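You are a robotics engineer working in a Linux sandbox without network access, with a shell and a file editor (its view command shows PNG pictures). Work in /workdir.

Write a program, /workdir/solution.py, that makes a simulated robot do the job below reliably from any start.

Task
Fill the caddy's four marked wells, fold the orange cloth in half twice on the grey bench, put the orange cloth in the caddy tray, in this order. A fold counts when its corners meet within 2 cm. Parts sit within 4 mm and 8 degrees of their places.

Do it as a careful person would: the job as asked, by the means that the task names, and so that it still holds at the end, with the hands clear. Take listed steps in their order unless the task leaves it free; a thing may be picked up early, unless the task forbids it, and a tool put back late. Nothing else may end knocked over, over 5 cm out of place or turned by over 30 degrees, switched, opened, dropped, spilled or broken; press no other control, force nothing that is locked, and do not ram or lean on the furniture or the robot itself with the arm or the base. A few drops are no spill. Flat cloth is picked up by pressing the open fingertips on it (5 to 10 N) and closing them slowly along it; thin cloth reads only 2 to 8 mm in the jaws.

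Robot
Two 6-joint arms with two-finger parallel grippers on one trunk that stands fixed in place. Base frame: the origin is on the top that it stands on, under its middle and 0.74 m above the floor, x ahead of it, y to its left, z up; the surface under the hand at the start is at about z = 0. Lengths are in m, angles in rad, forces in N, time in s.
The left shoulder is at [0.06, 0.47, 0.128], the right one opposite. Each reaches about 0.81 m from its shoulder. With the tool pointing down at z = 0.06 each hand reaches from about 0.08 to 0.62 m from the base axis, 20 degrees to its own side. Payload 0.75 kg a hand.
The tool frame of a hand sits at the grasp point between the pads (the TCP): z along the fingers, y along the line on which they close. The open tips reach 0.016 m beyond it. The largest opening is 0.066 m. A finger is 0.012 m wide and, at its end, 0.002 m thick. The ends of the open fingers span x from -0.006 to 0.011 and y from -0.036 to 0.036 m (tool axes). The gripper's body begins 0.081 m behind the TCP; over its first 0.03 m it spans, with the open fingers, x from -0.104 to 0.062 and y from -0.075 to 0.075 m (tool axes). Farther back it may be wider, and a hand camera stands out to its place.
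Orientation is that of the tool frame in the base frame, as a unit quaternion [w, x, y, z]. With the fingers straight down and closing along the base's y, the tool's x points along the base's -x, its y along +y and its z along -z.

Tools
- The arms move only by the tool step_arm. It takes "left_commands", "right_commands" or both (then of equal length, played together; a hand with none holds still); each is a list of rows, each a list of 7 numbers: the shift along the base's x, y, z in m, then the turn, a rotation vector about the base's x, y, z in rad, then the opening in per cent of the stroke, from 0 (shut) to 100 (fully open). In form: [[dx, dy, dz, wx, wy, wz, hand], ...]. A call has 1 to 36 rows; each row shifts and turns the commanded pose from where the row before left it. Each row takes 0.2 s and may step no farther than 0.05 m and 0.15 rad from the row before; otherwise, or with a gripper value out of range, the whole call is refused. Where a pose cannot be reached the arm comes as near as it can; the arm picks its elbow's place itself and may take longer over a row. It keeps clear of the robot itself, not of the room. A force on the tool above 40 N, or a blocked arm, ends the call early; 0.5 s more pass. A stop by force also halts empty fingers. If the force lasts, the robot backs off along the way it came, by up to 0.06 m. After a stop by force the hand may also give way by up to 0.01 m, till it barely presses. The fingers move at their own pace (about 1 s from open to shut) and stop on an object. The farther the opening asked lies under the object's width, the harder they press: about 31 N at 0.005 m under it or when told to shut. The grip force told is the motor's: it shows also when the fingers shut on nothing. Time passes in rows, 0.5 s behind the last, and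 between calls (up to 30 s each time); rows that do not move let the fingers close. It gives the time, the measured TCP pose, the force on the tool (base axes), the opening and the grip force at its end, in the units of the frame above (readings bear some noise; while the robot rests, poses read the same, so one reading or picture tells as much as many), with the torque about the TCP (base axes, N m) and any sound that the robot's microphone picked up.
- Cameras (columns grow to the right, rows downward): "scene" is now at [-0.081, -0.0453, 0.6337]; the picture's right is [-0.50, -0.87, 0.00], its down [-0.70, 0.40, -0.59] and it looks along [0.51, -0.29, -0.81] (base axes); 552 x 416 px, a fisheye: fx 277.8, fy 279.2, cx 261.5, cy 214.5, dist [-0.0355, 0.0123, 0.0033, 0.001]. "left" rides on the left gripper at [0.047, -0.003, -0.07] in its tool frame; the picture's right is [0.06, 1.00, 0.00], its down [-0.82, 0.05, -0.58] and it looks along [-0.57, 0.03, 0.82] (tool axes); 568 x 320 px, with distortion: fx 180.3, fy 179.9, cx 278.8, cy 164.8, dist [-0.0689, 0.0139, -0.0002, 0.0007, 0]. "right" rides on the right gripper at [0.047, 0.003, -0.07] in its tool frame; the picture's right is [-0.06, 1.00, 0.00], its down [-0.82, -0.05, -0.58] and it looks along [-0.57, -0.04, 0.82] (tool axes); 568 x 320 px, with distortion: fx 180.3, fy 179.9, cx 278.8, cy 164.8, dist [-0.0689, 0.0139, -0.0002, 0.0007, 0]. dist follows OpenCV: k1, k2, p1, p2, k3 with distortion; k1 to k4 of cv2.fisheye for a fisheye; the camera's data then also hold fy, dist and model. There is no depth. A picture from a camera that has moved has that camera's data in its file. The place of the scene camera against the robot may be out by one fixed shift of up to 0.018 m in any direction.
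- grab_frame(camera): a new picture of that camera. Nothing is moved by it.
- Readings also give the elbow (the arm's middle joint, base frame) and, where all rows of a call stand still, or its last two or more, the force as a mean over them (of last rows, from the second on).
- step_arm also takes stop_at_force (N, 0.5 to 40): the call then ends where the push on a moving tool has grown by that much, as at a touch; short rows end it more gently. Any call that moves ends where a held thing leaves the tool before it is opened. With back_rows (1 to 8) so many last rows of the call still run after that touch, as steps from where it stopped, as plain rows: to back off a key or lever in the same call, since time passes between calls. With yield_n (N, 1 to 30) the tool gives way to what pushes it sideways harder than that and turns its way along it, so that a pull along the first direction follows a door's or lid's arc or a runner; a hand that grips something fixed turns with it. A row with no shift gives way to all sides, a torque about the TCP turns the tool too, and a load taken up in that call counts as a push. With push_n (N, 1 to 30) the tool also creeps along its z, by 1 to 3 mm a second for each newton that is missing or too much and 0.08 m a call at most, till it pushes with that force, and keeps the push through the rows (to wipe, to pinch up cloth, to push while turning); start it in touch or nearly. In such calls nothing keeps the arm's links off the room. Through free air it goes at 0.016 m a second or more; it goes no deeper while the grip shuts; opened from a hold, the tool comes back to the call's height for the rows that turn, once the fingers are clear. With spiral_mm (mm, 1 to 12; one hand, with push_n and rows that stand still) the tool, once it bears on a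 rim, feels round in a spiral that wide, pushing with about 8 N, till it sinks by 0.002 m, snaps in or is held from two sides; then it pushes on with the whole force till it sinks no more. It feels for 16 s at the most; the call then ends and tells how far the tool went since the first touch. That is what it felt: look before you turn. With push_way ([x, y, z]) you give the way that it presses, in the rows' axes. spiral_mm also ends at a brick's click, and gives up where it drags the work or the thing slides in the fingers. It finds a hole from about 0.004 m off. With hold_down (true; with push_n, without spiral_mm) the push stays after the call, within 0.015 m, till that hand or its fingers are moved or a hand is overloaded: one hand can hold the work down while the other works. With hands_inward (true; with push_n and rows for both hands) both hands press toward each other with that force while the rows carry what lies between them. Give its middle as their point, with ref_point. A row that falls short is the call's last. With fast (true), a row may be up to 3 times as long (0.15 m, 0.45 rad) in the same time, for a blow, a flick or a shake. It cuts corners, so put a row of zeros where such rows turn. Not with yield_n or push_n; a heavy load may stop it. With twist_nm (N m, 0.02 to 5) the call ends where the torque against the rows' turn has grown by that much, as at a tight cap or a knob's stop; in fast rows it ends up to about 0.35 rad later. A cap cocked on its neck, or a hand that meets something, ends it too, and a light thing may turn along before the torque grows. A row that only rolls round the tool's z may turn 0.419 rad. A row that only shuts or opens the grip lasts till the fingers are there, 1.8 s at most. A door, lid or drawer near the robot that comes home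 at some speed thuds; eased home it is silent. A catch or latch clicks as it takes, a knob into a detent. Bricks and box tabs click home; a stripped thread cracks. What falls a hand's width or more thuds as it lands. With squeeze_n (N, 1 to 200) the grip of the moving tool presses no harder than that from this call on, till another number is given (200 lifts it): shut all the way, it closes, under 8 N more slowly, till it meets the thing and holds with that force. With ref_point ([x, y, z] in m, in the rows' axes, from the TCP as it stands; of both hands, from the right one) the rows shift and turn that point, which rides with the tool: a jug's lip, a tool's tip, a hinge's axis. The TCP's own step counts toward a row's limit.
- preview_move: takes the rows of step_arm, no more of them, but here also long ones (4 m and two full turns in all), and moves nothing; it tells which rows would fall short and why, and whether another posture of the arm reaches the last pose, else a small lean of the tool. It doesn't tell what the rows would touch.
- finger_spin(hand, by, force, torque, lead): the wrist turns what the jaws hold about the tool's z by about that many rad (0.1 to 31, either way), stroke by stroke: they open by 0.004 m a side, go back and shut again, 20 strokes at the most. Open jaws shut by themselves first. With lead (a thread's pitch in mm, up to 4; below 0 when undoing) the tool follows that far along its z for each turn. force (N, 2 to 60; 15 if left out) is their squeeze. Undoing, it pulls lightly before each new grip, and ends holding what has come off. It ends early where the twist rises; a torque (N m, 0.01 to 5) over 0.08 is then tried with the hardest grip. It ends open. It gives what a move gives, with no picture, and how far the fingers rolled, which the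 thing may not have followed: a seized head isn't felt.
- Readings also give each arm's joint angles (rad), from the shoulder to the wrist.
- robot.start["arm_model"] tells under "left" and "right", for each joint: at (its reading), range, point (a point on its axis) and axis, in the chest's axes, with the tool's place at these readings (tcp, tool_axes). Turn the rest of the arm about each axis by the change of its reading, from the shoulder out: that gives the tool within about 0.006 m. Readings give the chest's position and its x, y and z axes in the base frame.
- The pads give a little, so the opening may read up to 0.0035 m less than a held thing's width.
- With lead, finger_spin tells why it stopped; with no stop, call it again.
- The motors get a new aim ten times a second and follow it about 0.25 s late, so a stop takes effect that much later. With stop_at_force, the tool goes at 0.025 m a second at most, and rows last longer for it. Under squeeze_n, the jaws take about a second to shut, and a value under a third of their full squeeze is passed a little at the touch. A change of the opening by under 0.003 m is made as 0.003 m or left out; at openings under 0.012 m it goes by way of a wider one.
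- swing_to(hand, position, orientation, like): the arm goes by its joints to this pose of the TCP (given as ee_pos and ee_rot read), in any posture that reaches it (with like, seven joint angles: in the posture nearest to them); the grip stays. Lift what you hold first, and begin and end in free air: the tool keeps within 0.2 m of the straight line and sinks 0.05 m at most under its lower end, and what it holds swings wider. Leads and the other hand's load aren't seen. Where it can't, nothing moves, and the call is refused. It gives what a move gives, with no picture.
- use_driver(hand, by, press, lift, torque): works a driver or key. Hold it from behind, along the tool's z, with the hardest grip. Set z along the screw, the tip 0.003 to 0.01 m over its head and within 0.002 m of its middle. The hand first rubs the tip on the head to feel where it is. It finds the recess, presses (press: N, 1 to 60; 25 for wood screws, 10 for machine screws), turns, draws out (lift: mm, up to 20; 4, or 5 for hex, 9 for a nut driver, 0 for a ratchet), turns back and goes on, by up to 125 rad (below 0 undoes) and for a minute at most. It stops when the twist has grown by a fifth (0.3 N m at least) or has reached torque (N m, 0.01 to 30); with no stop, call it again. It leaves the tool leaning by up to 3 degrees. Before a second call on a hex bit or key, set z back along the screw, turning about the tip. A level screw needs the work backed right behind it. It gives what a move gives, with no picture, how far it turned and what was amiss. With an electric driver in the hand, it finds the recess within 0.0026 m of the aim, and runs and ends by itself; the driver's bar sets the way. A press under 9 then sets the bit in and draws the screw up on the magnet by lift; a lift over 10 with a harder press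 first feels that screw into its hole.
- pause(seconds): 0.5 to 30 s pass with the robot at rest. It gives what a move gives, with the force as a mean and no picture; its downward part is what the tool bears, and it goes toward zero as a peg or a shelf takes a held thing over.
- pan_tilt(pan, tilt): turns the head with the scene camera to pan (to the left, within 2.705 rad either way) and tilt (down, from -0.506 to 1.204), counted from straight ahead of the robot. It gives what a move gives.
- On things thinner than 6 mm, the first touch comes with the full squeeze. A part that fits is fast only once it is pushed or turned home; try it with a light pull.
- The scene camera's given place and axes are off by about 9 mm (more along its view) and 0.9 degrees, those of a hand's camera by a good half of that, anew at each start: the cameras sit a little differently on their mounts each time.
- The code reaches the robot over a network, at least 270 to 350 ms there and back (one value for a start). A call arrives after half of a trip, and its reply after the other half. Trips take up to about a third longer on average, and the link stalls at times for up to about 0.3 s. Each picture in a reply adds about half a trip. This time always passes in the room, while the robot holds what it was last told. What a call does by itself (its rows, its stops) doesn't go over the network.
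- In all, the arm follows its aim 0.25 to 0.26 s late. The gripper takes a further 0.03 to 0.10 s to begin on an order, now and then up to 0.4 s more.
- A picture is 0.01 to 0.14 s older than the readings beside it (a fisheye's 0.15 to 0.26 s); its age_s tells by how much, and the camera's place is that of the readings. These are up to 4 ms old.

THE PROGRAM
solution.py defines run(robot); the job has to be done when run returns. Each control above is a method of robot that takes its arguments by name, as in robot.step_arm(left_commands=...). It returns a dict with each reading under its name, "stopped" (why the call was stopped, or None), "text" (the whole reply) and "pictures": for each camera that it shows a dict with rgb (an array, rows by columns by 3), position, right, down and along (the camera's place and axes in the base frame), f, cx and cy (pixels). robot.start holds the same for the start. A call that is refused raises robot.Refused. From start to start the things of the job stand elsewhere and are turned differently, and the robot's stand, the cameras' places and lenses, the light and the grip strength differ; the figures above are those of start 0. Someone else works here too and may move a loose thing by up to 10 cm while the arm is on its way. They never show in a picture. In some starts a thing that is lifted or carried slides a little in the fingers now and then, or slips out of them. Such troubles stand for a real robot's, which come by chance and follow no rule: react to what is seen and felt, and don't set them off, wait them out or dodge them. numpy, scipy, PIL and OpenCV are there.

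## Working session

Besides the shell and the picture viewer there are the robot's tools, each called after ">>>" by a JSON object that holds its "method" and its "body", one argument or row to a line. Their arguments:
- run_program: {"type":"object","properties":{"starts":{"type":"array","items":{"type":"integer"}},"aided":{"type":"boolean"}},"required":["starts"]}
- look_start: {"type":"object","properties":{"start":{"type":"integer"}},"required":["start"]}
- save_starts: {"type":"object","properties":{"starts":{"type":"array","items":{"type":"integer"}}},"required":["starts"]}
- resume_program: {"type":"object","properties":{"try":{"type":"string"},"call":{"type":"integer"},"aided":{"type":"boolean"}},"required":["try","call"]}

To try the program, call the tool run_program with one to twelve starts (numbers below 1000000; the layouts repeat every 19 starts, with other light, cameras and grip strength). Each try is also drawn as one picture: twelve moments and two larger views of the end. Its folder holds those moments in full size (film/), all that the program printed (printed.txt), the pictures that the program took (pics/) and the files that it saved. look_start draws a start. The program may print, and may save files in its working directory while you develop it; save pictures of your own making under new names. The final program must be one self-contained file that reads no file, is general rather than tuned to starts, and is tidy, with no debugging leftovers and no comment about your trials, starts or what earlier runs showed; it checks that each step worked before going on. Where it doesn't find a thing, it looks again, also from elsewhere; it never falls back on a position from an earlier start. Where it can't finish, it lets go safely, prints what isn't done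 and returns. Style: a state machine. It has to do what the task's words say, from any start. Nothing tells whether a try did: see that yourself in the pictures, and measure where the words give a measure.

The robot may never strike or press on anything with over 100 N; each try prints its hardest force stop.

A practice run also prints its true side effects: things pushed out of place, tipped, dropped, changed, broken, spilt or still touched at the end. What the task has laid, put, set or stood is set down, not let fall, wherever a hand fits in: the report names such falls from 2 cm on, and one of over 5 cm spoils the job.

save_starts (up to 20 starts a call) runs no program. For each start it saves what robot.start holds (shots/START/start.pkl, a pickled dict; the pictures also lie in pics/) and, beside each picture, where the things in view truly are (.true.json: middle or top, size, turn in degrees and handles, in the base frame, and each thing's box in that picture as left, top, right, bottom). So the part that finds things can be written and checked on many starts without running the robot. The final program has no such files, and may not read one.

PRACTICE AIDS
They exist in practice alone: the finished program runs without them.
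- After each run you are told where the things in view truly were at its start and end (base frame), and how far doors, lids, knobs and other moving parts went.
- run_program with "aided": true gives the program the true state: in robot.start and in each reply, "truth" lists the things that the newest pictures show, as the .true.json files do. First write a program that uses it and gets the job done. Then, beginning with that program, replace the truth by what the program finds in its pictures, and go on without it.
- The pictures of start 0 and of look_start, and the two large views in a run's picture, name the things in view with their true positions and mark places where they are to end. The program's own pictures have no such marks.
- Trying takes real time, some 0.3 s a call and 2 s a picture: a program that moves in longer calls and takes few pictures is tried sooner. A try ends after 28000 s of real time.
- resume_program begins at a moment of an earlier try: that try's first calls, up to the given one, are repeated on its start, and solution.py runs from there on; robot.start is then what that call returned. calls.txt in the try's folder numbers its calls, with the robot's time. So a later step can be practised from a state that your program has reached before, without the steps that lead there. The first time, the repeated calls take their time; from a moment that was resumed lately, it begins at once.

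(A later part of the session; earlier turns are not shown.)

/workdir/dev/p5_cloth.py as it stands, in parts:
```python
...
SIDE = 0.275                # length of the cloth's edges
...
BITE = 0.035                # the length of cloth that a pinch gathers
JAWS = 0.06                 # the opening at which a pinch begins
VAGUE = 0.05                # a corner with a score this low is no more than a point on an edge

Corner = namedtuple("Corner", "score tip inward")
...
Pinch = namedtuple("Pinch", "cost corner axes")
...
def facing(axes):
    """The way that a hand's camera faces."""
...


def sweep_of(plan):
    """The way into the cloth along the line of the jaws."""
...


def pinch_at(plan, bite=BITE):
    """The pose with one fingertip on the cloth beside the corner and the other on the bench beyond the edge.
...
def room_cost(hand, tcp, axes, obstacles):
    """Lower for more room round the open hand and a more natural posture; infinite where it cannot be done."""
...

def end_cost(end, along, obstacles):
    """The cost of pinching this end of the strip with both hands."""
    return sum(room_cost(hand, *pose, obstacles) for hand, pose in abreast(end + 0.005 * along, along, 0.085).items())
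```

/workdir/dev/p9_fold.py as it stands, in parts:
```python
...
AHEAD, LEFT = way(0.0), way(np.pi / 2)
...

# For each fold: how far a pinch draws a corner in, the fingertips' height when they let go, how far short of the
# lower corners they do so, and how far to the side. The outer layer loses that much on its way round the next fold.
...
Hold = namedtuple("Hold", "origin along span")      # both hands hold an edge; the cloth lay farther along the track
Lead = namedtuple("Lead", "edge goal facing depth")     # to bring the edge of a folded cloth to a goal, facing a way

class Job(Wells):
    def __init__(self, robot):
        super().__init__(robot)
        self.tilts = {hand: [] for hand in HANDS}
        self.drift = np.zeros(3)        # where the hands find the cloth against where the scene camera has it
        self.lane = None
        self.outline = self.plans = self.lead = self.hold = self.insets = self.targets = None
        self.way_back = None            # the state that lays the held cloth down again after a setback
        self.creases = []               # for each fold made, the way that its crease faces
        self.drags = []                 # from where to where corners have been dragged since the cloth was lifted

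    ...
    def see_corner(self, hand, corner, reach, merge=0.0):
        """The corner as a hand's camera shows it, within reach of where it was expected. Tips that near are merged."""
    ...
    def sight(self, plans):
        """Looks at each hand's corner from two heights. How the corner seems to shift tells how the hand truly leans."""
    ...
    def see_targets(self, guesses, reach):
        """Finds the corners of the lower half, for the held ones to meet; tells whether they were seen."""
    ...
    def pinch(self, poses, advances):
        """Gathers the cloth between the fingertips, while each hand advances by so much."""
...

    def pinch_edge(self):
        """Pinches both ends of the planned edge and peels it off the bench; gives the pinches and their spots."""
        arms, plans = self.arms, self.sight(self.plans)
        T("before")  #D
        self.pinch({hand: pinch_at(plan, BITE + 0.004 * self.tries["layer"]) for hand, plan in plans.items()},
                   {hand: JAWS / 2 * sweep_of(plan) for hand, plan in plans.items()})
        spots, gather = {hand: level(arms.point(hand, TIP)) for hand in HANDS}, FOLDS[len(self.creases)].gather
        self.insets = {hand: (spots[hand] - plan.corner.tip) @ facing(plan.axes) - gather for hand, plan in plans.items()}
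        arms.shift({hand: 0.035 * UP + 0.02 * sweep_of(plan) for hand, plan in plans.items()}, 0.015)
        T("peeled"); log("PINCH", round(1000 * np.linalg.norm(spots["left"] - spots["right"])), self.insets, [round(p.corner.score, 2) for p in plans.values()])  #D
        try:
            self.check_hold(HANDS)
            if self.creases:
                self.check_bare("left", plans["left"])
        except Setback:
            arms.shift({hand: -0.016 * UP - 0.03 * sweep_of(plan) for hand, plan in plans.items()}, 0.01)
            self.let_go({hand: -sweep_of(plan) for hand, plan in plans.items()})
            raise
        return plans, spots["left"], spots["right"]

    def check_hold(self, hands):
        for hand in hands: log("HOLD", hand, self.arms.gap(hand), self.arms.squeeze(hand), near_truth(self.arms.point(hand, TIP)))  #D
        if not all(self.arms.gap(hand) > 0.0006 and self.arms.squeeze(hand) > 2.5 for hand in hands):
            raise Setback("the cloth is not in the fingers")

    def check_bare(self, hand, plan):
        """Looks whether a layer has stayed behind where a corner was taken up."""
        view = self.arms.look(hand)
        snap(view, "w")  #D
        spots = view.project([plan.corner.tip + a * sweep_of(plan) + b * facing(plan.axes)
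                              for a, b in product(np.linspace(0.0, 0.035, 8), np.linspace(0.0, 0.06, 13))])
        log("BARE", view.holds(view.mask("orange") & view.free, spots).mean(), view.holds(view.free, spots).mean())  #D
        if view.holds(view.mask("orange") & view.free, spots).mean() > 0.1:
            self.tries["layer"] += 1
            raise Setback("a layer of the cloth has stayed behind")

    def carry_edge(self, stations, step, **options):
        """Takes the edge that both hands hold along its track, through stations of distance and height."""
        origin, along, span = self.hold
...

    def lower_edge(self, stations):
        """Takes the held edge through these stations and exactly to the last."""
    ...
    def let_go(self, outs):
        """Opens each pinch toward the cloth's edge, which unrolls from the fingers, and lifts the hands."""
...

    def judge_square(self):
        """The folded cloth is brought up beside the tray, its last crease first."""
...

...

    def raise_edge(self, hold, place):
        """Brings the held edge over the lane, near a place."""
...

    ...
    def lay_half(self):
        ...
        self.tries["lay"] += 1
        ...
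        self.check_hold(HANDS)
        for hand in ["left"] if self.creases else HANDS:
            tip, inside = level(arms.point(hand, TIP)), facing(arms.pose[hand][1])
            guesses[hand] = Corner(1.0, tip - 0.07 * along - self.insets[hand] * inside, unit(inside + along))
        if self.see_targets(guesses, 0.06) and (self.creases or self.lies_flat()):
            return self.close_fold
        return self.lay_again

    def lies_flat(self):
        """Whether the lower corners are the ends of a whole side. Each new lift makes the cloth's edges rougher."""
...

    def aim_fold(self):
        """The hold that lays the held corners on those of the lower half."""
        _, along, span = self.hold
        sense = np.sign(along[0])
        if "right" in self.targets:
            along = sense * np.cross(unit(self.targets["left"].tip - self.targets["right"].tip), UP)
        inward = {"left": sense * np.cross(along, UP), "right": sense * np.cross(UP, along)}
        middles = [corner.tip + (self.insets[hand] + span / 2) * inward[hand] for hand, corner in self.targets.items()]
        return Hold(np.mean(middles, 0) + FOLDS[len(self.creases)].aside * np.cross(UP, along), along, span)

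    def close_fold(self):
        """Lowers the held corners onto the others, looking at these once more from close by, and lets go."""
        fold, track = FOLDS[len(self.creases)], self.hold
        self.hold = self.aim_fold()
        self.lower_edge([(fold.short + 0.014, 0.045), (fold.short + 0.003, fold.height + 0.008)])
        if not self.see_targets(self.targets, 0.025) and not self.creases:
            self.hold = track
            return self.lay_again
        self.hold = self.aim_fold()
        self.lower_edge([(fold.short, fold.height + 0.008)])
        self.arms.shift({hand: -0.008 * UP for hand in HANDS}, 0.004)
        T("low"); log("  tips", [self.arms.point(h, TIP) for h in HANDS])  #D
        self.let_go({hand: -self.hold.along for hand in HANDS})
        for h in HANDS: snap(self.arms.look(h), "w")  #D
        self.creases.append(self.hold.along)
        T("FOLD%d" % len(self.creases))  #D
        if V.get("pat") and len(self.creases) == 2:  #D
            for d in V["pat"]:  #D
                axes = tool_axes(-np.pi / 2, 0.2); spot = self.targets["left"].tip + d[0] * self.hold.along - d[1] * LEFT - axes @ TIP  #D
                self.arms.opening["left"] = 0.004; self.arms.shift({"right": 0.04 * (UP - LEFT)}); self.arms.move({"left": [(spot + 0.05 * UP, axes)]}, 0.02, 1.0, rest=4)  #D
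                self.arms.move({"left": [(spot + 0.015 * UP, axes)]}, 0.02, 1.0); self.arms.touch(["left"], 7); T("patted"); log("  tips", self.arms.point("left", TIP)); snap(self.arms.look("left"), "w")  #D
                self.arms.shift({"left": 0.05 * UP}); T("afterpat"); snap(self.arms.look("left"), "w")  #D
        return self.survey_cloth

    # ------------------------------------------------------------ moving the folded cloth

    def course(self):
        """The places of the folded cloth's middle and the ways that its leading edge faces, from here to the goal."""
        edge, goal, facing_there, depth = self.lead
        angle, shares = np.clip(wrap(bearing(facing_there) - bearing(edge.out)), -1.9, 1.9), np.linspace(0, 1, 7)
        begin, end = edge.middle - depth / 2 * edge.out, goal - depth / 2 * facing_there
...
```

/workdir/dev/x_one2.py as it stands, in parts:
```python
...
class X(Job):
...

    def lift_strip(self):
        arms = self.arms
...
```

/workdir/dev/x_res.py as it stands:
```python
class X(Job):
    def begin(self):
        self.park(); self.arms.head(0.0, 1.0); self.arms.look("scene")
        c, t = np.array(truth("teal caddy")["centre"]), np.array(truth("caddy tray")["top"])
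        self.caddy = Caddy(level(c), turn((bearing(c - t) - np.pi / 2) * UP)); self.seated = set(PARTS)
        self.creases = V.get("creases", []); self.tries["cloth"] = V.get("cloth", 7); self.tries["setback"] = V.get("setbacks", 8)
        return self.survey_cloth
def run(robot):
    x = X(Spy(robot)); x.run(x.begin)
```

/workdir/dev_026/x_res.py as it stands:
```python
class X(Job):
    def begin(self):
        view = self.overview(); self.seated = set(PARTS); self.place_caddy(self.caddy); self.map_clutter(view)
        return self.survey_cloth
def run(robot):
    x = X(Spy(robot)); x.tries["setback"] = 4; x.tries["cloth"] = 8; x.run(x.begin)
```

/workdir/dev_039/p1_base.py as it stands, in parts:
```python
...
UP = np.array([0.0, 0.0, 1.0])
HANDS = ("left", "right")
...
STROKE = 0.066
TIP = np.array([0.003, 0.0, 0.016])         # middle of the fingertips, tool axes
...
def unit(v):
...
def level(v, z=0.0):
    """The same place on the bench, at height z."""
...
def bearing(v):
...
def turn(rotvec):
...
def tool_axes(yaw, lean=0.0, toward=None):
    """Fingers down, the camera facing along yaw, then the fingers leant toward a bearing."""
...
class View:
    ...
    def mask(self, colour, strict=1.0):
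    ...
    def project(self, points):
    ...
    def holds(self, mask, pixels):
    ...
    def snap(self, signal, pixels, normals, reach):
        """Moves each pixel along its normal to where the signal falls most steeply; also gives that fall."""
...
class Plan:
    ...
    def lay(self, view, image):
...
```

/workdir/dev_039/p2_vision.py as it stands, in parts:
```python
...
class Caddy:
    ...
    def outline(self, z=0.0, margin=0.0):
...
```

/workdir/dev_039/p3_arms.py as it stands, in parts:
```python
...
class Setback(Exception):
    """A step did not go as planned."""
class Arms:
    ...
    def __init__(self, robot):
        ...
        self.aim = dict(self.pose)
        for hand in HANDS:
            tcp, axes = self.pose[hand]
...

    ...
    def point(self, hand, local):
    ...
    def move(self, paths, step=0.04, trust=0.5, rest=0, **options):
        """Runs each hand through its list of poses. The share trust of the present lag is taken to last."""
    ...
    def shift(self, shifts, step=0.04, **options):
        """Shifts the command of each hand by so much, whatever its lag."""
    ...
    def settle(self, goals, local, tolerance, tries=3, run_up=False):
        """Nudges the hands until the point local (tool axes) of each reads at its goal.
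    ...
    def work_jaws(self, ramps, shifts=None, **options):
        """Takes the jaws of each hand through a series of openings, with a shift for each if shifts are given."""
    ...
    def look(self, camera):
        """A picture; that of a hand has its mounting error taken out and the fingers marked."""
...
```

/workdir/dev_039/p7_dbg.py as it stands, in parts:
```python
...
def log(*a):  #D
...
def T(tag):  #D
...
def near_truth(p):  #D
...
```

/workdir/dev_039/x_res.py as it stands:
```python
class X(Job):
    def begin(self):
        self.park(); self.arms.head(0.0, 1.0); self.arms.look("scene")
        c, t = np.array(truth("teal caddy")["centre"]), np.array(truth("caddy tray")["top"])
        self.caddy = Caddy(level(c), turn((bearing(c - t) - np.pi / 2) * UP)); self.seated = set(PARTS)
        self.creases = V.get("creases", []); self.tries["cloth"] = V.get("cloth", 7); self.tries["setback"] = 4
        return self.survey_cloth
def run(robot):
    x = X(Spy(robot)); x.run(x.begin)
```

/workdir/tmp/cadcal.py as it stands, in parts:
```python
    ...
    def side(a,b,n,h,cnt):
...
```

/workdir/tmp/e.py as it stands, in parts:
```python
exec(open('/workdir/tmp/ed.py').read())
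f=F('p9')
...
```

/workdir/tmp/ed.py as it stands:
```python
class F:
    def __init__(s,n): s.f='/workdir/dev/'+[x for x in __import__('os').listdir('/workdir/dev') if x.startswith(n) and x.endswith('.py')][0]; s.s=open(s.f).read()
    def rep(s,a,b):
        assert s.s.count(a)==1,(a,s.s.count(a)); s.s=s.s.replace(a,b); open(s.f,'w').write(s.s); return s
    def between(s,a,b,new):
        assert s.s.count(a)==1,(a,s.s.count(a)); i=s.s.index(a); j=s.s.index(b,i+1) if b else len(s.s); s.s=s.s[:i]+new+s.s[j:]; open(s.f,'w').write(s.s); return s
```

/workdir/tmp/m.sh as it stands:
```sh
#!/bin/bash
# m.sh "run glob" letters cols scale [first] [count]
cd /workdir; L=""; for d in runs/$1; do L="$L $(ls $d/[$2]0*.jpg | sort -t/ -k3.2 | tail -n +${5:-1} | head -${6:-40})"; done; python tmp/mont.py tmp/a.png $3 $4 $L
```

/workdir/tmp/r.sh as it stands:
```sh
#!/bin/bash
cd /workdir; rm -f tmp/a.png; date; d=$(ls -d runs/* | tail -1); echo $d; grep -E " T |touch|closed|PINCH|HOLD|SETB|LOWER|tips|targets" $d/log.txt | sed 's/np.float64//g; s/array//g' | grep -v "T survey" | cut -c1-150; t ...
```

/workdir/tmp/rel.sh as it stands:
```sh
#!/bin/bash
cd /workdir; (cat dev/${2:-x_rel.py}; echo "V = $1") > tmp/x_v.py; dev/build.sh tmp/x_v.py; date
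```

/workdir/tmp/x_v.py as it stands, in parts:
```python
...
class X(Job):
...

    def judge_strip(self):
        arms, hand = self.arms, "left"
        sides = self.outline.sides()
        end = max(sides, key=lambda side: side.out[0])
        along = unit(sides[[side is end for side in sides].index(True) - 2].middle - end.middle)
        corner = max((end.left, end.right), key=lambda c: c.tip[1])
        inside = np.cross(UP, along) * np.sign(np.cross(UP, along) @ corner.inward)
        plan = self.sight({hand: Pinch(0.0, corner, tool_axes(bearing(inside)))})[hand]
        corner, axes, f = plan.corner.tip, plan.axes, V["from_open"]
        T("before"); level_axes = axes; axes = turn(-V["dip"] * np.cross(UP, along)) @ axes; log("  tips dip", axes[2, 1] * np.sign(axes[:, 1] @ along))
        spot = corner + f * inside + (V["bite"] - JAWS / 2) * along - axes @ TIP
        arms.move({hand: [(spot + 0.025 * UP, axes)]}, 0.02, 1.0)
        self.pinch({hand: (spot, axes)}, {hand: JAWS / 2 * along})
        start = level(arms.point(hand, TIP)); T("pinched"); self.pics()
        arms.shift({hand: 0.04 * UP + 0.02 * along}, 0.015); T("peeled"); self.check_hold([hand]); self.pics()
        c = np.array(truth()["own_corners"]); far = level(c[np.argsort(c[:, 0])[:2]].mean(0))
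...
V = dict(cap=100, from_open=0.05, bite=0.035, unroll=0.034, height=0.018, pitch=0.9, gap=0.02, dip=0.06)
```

View /workdir/tmp/a.png

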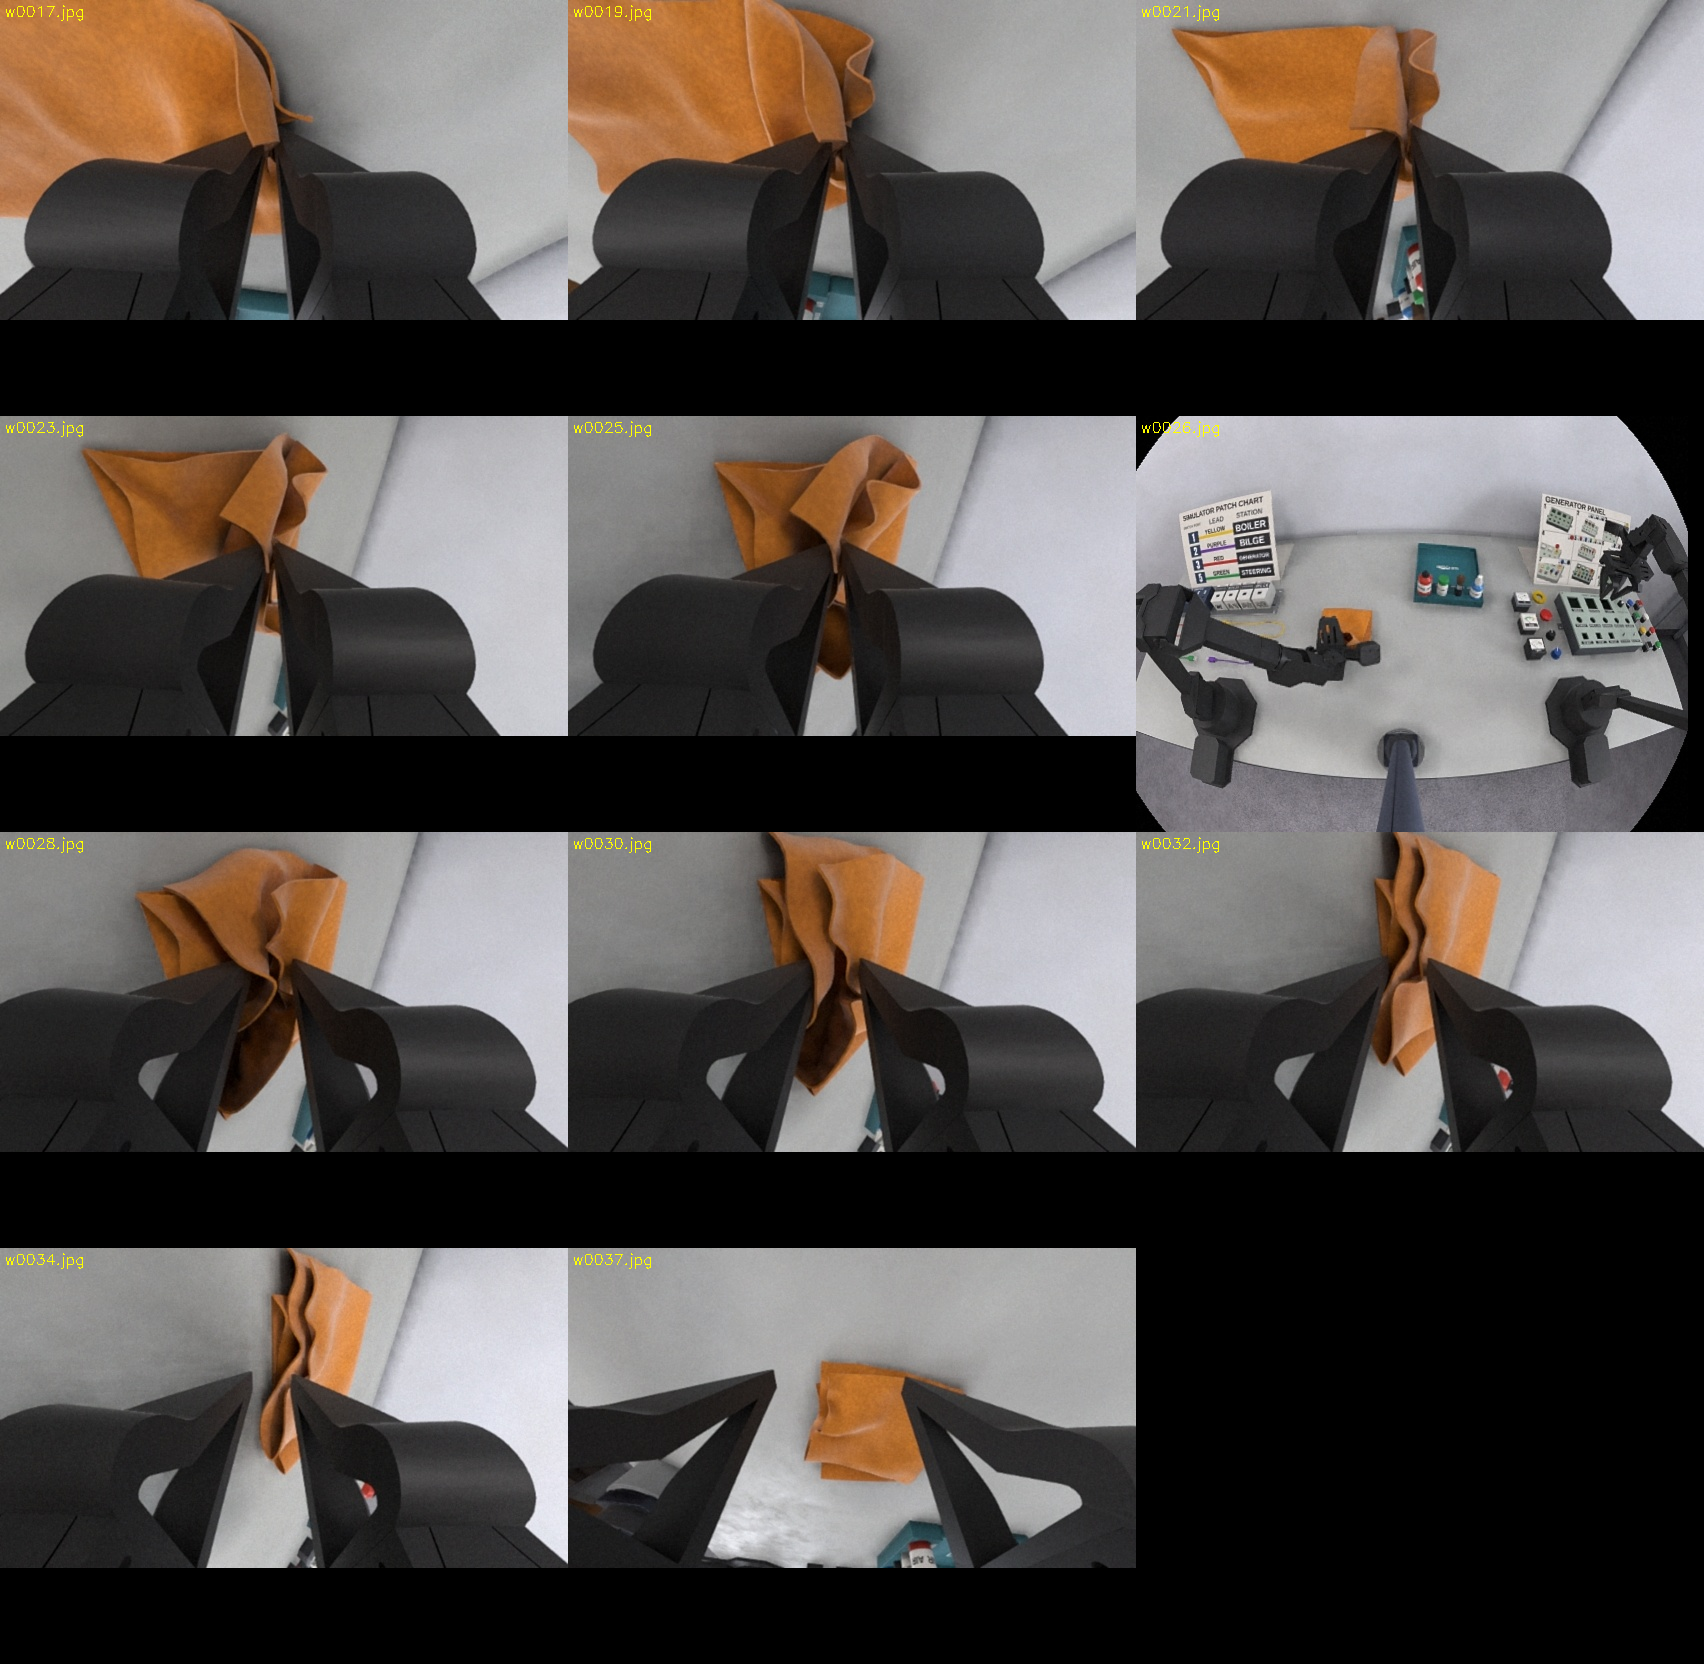

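```bash
cd /workdir; cp -r dev dev_056; python - <<'E'
exec(open('/workdir/tmp/ed.py').read())
f=F('p5')
f.between('''def end_cost(''', None, '''def flip_pose(point, along, pitch=0.0):
    """The pose of the hand that takes the strip's end along a direction, its fingers pitched back by so much."""
    axes = turn(pitch * np.cross(UP, along)) @ tool_axes(bearing(along) + np.pi / 2)
    return point - axes @ TIP, axes


def flip_cost(end, along, obstacles):
    """The cost of folding the strip over from the end that has its middle there."""
    grip = end + (FLIP_INSET - SIDE / 4) * np.cross(UP, along)
    return sum(room_cost("left", *flip_pose(grip + distance * along + height * UP, along, pitch), obstacles)
               for distance, height, pitch in ((0.005, 0.0, 0.0), (SIDE + 0.03, 0.035, PITCH)))
''')
f.rep('''VAGUE = 0.05 ''','''FLIP_INSET = 0.04           # the strip's end is pinched this far from its open corners, which then stay free of kinks
PITCH = 0.9                 # how far the fingers point back when they let that end go
VAGUE = 0.05 ''')
f=F('p9')
f.between('''# For each fold: how far''','''Lead = namedtuple''','''# The way of the hand that folds the strip: the share of its course, its height and the share of its pitch.
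FLIP = ((0.15, 0.056, 0.0), (0.31, 0.088, 0.15), (0.52, 0.1, 0.4), (0.76, 0.085, 0.75), (0.89, 0.055, 1.0), (0.95, 0.03, 1.0))
GATHER = 0.004                              # how far a pinch draws a corner in
SHORT, LOW = 0.026, 0.015                   # the fingertips let go that far short of the lower corners, and that low
UNROLL = 0.031                              # the same for the strip's end

Hold = namedtuple("Hold", "origin along span")      # both hands hold an edge; the cloth lay farther along the track
Flip = namedtuple("Flip", "origin along inset")     # the left hand holds the strip's end
''')
f.rep("self.outline = self.plans = self.lead = self.hold = self.insets = self.targets = None","self.outline = self.plans = self.lead = self.hold = self.flip = self.insets = self.targets = None")
f.between('''    def pinch_edge(self):''','''    def check_hold''','''    def pinch_edge(self):
        """Pinches both ends of the planned edge and peels it off the bench; gives the pinches and their spots."""
        arms, plans = self.arms, self.sight(self.plans)
        T("before")  #D
        self.pinch({hand: pinch_at(plan) for hand, plan in plans.items()},
                   {hand: JAWS / 2 * sweep_of(plan) for hand, plan in plans.items()})
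        spots = {hand: level(arms.point(hand, TIP)) for hand in HANDS}
        self.insets = {hand: (spots[hand] - plan.corner.tip) @ facing(plan.axes) - GATHER for hand, plan in plans.items()}
        arms.shift({hand: 0.035 * UP + 0.02 * sweep_of(plan) for hand, plan in plans.items()}, 0.015)
        T("peeled"); log("PINCH", round(1000 * np.linalg.norm(spots["left"] - spots["right"])), self.insets, [round(p.corner.score, 2) for p in plans.values()])  #D
        try:
            self.check_hold(HANDS)
        except Setback:
            arms.shift({hand: -0.016 * UP - 0.03 * sweep_of(plan) for hand, plan in plans.items()}, 0.01)
            self.let_go({hand: -sweep_of(plan) for hand, plan in plans.items()})
            raise
        return plans, spots["left"], spots["right"]

''')
f.between('''    def check_bare(self''','''    def carry_edge''','''    def check_bare(self):
        """Looks whether a layer has stayed behind where the strip's end was taken up."""
        view, (origin, along, inset) = self.arms.look("left"), self.flip
        snap(view, "w")  #D
        spots = view.project([origin + a * along + b * np.cross(along, UP)
                              for a, b in product(np.linspace(-0.035, 0.0, 8), np.linspace(0.0, inset, 9))])
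        log("BARE", view.holds(view.mask("orange") & view.free, spots).mean(), view.holds(view.free, spots).mean())  #D
        if view.holds(view.mask("orange") & view.free, spots).mean() > 0.1:
            self.tries["layer"] += 1
            raise Setback("a layer of the cloth has stayed behind")

''')
f.between('''    def judge_strip(self):''','''    def judge_square''','''    def judge_strip(self):
        """The strip is folded toward the robot, with the first crease on the right."""
        sides, obstacles = self.outline.sides(), self.obstacles()
        end = max(sides, key=lambda side: side.out @ np.cross(UP, self.creases[0]))
        along = unit(sides[[side is end for side in sides].index(True) - 2].middle - end.middle)
        self.lead = Lead(end._replace(out=-along), None, AHEAD, SIDE)
        log("ENDCOST", flip_cost(end.middle, along, obstacles), end.middle, along)  #D
        if along[0] < -0.85 and flip_cost(end.middle, along, obstacles) < 3:
            return self.lift_strip
        goals = np.array([[x, self.lane + y, 0.0] for y in (0.03, 0.06, 0.09) for x in np.arange(0.4, 0.6, 0.01)])
        costs = np.minimum([flip_cost(goal, -AHEAD, obstacles) for goal in goals], 10).reshape(3, -1)
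        self.lead = self.lead._replace(goal=goals[gaussian_filter1d(costs, 2.0, mode="constant", cval=10).argmin()])
        return self.turn_strip

''')
f.between('''    def lift_strip(self):''','''    def raise_edge''','')
f.rep('''        for hand in ["left"] if self.creases else HANDS:''','''        for hand in HANDS:''')
f.rep('''        if self.see_targets(guesses, 0.06) and (self.creases or self.lies_flat()):
            return self.close_fold
        return self.lay_again''','''        return self.close_fold if self.see_targets(guesses, 0.06) and self.lies_flat() else self.lay_again''')
f.between('''    def aim_fold(self):''','''    # ------------------------------------------------------------ moving the folded''','''    def aim_fold(self):
        """The hold that lays the held corners on those of the lower half."""
        left, right = (corner.tip for corner in self.targets.values())
        across = unit(left - right)
        middle = (left + right + (self.insets["right"] - self.insets["left"]) * across) / 2
        return Hold(middle, np.cross(across, UP) * np.sign(self.hold.along[0]), self.hold.span)

    def close_fold(self):
        """Lowers the held corners onto the others, looking at these once more from close by, and lets go."""
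        track, self.hold = self.hold, self.aim_fold()
        self.lower_edge([(SHORT + 0.014, 0.04), (SHORT + 0.004, LOW + 0.007)])
        if not self.see_targets(self.targets, 0.025):
            self.hold = track
            return self.lay_again
        self.hold = self.aim_fold()
        self.lower_edge([(SHORT, LOW)])
        self.let_go({hand: -self.hold.along for hand in HANDS})
        for h in HANDS: snap(self.arms.look(h), "w")  #D
        self.creases.append(self.hold.along)
        T("FOLD1")  #D
        return self.survey_cloth

    def carry_end(self, stations):
        """Takes the strip's held end through stations on its way to the other end."""
        origin, along, _ = self.flip
        course = (SIDE - BITE - UNROLL) * along
        self.arms.move({"left": [flip_pose(origin + share * course + height * UP, along, pitch * PITCH)
                                 for share, height, pitch in stations]}, 0.02)

    def lift_strip(self):
        """Takes the strip up by both layers of its far end. The outer fingertip dips, to catch the lower layer."""
        arms, hand, end = self.arms, "left", self.lead.edge
        along, inside = -end.out, np.cross(end.out, UP)
        _, corner, axes = self.sight({hand: Pinch(0.0, end.right, flip_pose(end.middle, along)[1])})[hand]
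        axes = turn(-(V["dip"] + 0.025 * self.tries["layer"]) * inside) @ axes
        T("before")  #D
        self.pinch({hand: (corner.tip + FLIP_INSET * inside + (BITE - JAWS / 2) * along - axes @ TIP, axes)},
                   {hand: JAWS / 2 * along})
        spot = level(arms.point(hand, TIP))
        self.flip, self.way_back = Flip(spot, along, (spot - corner.tip) @ inside), self.lay_strip
        T("pinched"); log("PINCH", self.flip, (spot - corner.tip) @ along)  #D
        self.carry_end(FLIP[:3])
        T("up")  #D
        self.check_hold([hand])
        self.check_bare()
        return self.fold_strip

    def lay_strip(self):
        """Takes the strip's end back to where it lay."""
        self.carry_end(FLIP[1::-1] + ((0.0, 0.03, 0.0), (-0.04, LOW, 0.0)))
        self.let_go({"left": -self.flip.along})
        return self.survey_cloth

    def fold_strip(self):
        """Lowers the held end just short of the other end, and strokes it forward out of the fingers."""
        arms, hand, (origin, along, inset) = self.arms, "left", self.flip
        inside = np.cross(UP, along)
        self.carry_end(FLIP[3:])
        self.check_hold([hand])
        guess = Corner(1.0, origin + (SIDE - BITE) * along - inset * inside, unit(inside - along))
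        for reach, height in ((0.05, 0.024), (0.02, 0.018)):
            guess = self.see_corner(hand, guess, reach, 0.026)
            log("LOWER", guess.score, guess.tip, near_truth(guess.tip))  #D
            goal = guess.tip - UNROLL * along + (inset + V["side"]) * inside + height * UP
            arms.move({hand: [flip_pose(goal, along, PITCH)]}, 0.01, 1.0)
            arms.settle({hand: goal}, TIP, np.array([0.002, 0.002, 0.003]))
            T("down"); log("  tips", arms.point(hand, TIP), goal)  #D
        self.way_back = None
        snap(arms.look(hand), "w")  #D
        apart_up = np.sin(PITCH) * UP - np.cos(PITCH) * along
        arms.work_jaws({hand: [0.01, 0.02]}, {hand: np.tile(0.005 * apart_up, (2, 1))})
        T("opened")  #D
        arms.shift({hand: 0.06 * along - 0.006 * UP}, 0.01)
        T("wiped"); log("  tips", arms.point(hand, TIP))  #D
        arms.shift({hand: 0.08 * UP}, 0.03)
        self.creases.append(-along)
        T("FOLD2")  #D
        arms.opening[hand] = STROKE; arms.move({hand: [flip_pose(guess.tip - 0.06 * along + 0.13 * inside + 0.07 * UP, along)]}, 0.04, rest=3); snap(arms.look(hand), "w")  #D
        if V.get("stop"): return None  #D
        return self.survey_cloth

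''')
E
tmp/rel.sh "dict(creases=[-LEFT], cloth=20, cap=200, lead=0, bite=0.04, end=0.048, dip=0.06, side=0.0, stop=1)" x_res.py
```

```text
2051 solution.py
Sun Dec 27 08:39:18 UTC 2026
```

>>> {"method": "resume_program", "body": {
  "try": "031_start7",
  "call": 251,
  "aided": true
}}

```text
start 7: the program ran to its end; ended at 520 s after 28 calls; force stops 0; side effects: none; picture: runs/060_start7/film.png
truly, at the start (base frame, m): teal caddy middle [0.529, -0.148, 0.014], turned 85.0 degrees; small spray bottle middle [0.457, 0.096, 0.05], turned 63.0 degrees; lens brush middle [0.273, -0.11, 0.048], turned 42.0 degrees; swab tube middle [0.235, -0.026, 0.04], turned -132.0 degrees; air duster can middle [0.123, -0.139, 0.05], turned 26.0 degrees; orange cloth middle [0.307, 0.12, 0.019], its own corners [[0.244, 0.206, 0.03], [0.286, 0.12, 0.001], [0.255, 0.084, 0.006], [0.375, 0.183, 0.001]], 26% lying open; grey bench top [0.341, -0.025, 0.0], turned -90.0 degrees; caddy tray top [0.557, -0.151, 0.004], turned 85.0 degrees; white panel meter middle [0.326, -0.36, 0.021], turned -90.0 degrees; black panel meter middle [0.246, -0.36, 0.021], turned -90.0 degrees; grey panel meter middle [0.406, -0.36, 0.021], turned -90.0 degrees; yellow patch lead middle [0.326, 0.434, 0.003]; purple patch lead middle [0.238, 0.434, 0.003]; black pointer knob middle [0.298, -0.438, 0.01], turned -90.0 degrees; red mushroom head middle [0.364, -0.438, 0.013], turned -90.0 degrees; blue pointer knob middle [0.237, -0.438, 0.01], turned -90.0 degrees
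truly, at the end (base frame, m): teal caddy middle [0.528, -0.149, 0.014], turned 84.0 degrees; small spray bottle middle [0.423, -0.214, 0.054], turned 43.0 degrees; lens brush middle [0.428, -0.163, 0.052], turned 48.0 degrees; swab tube middle [0.433, -0.117, 0.044], turned -123.0 degrees; air duster can middle [0.437, -0.067, 0.054], turned 7.0 degrees; orange cloth middle [0.318, 0.148, 0.005], its own corners [[0.235, 0.193, 0.002], [0.238, 0.196, 0.001], [0.254, 0.198, 0.012], [0.244, 0.2, 0.007]], 27% lying open; grey bench top [0.341, -0.025, 0.0], turned -90.0 degrees; caddy tray top [0.556, -0.151, 0.004], turned 84.0 degrees; blue pointer knob middle [0.237, -0.438, 0.01], turned -90.0 degrees; black pointer knob middle [0.298, -0.438, 0.01], turned -90.0 degrees; black panel meter middle [0.246, -0.36, 0.021], turned -90.0 degrees; red mushroom head middle [0.364, -0.438, 0.013], turned -90.0 degrees; white panel meter middle [0.326, -0.36, 0.021], turned -90.0 degrees; grey panel meter middle [0.406, -0.36, 0.021], turned -90.0 degrees; yellow stop collar middle [0.441, -0.443, 0.005], turned -90.0 degrees; yellow patch lead middle [0.326, 0.434, 0.003]
```

```bash
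cd /workdir; tmp/r.sh wh; grep -E "TURN|ENDC|BARE" $(ls -d runs/* | tail -1)/log.txt | cut -c1-250
```

```text
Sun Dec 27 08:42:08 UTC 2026
runs/060_start7
#11 T before 0.49 0.018 [252 206   3] [251 205   1] [526 214   6] [520 213  11] meet [2, 7]
#13 touch left [-0.4 -0.5 -1.7]
#14 closed left [  0.4 -23.3  -0.8] 0.0029
#14 T pinched 0.46 0.033 [257 207   3] [256 207   1] [496 202  13] [494 190  33] meet [2, 23]
#14 PINCH Flip(origin=([0.4997, 0.17  , 0.    ]), along=([-0.9993, -0.0361,  0.    ]), inset=(0.03976104279425271)) 0.027908429414123512
#15 T up 0.3 0.111 [254 206   3] [254 206   1] [378 200  99] [363 185 111] meet [2, 24]
#15 HOLD left 0.0029 33.4 (3, ([-21,  21,  20]))
#17 HOLD left 0.0027 32.7 (3, ([-22,  26,   4]))
#18 LOWER 0.8625024222469715 [0.2445 0.195  0.    ] (1, ([ 6, 10,  1]))
#19 T down 0.26 0.037 [243 198   2] [245 200   1] [274 196  31] [255 183  28] meet [3, 23, 32, 33, 41, 42]
#19   tips [0.2758 0.1556 0.0244] [0.2769 0.1564 0.024 ]
#20 LOWER 0.9540231310265662 [0.2379 0.1903 0.    ] (0, ([5, 8, 2]))
#22 T down 0.26 0.03 [236 194   2] [238 196   1] [266 192  24] [248 179  21] meet [3, 22, 27, 28, 36, 37]
#22   tips [0.2688 0.1517 0.017 ] [0.2703 0.1517 0.018 ]
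#24 T opened 0.26 0.027 [235 194   2] [238 196   1] [256 197  19] [246 192  12] meet [3, 13, 14, 15, 25, 27]
#25 T wiped 0.27 0.022 [235 193   2] [238 196   1] [254 198  12] [244 200   7] meet [4, 9, 11, 12, 19, 22]
#25   tips [0.2159 0.1466 0.0189]
#26 T FOLD2 0.27 0.022 [235 193   2] [238 196   1] [254 198  12] [244 200   7] meet [4, 9, 11, 12, 19, 22]
#7 ENDCOST 0.34950399068386423 [0.5447 0.1462 0.    ] [-0.9993 -0.0361  0.    ]
#16 BARE 0.0 1.0
```

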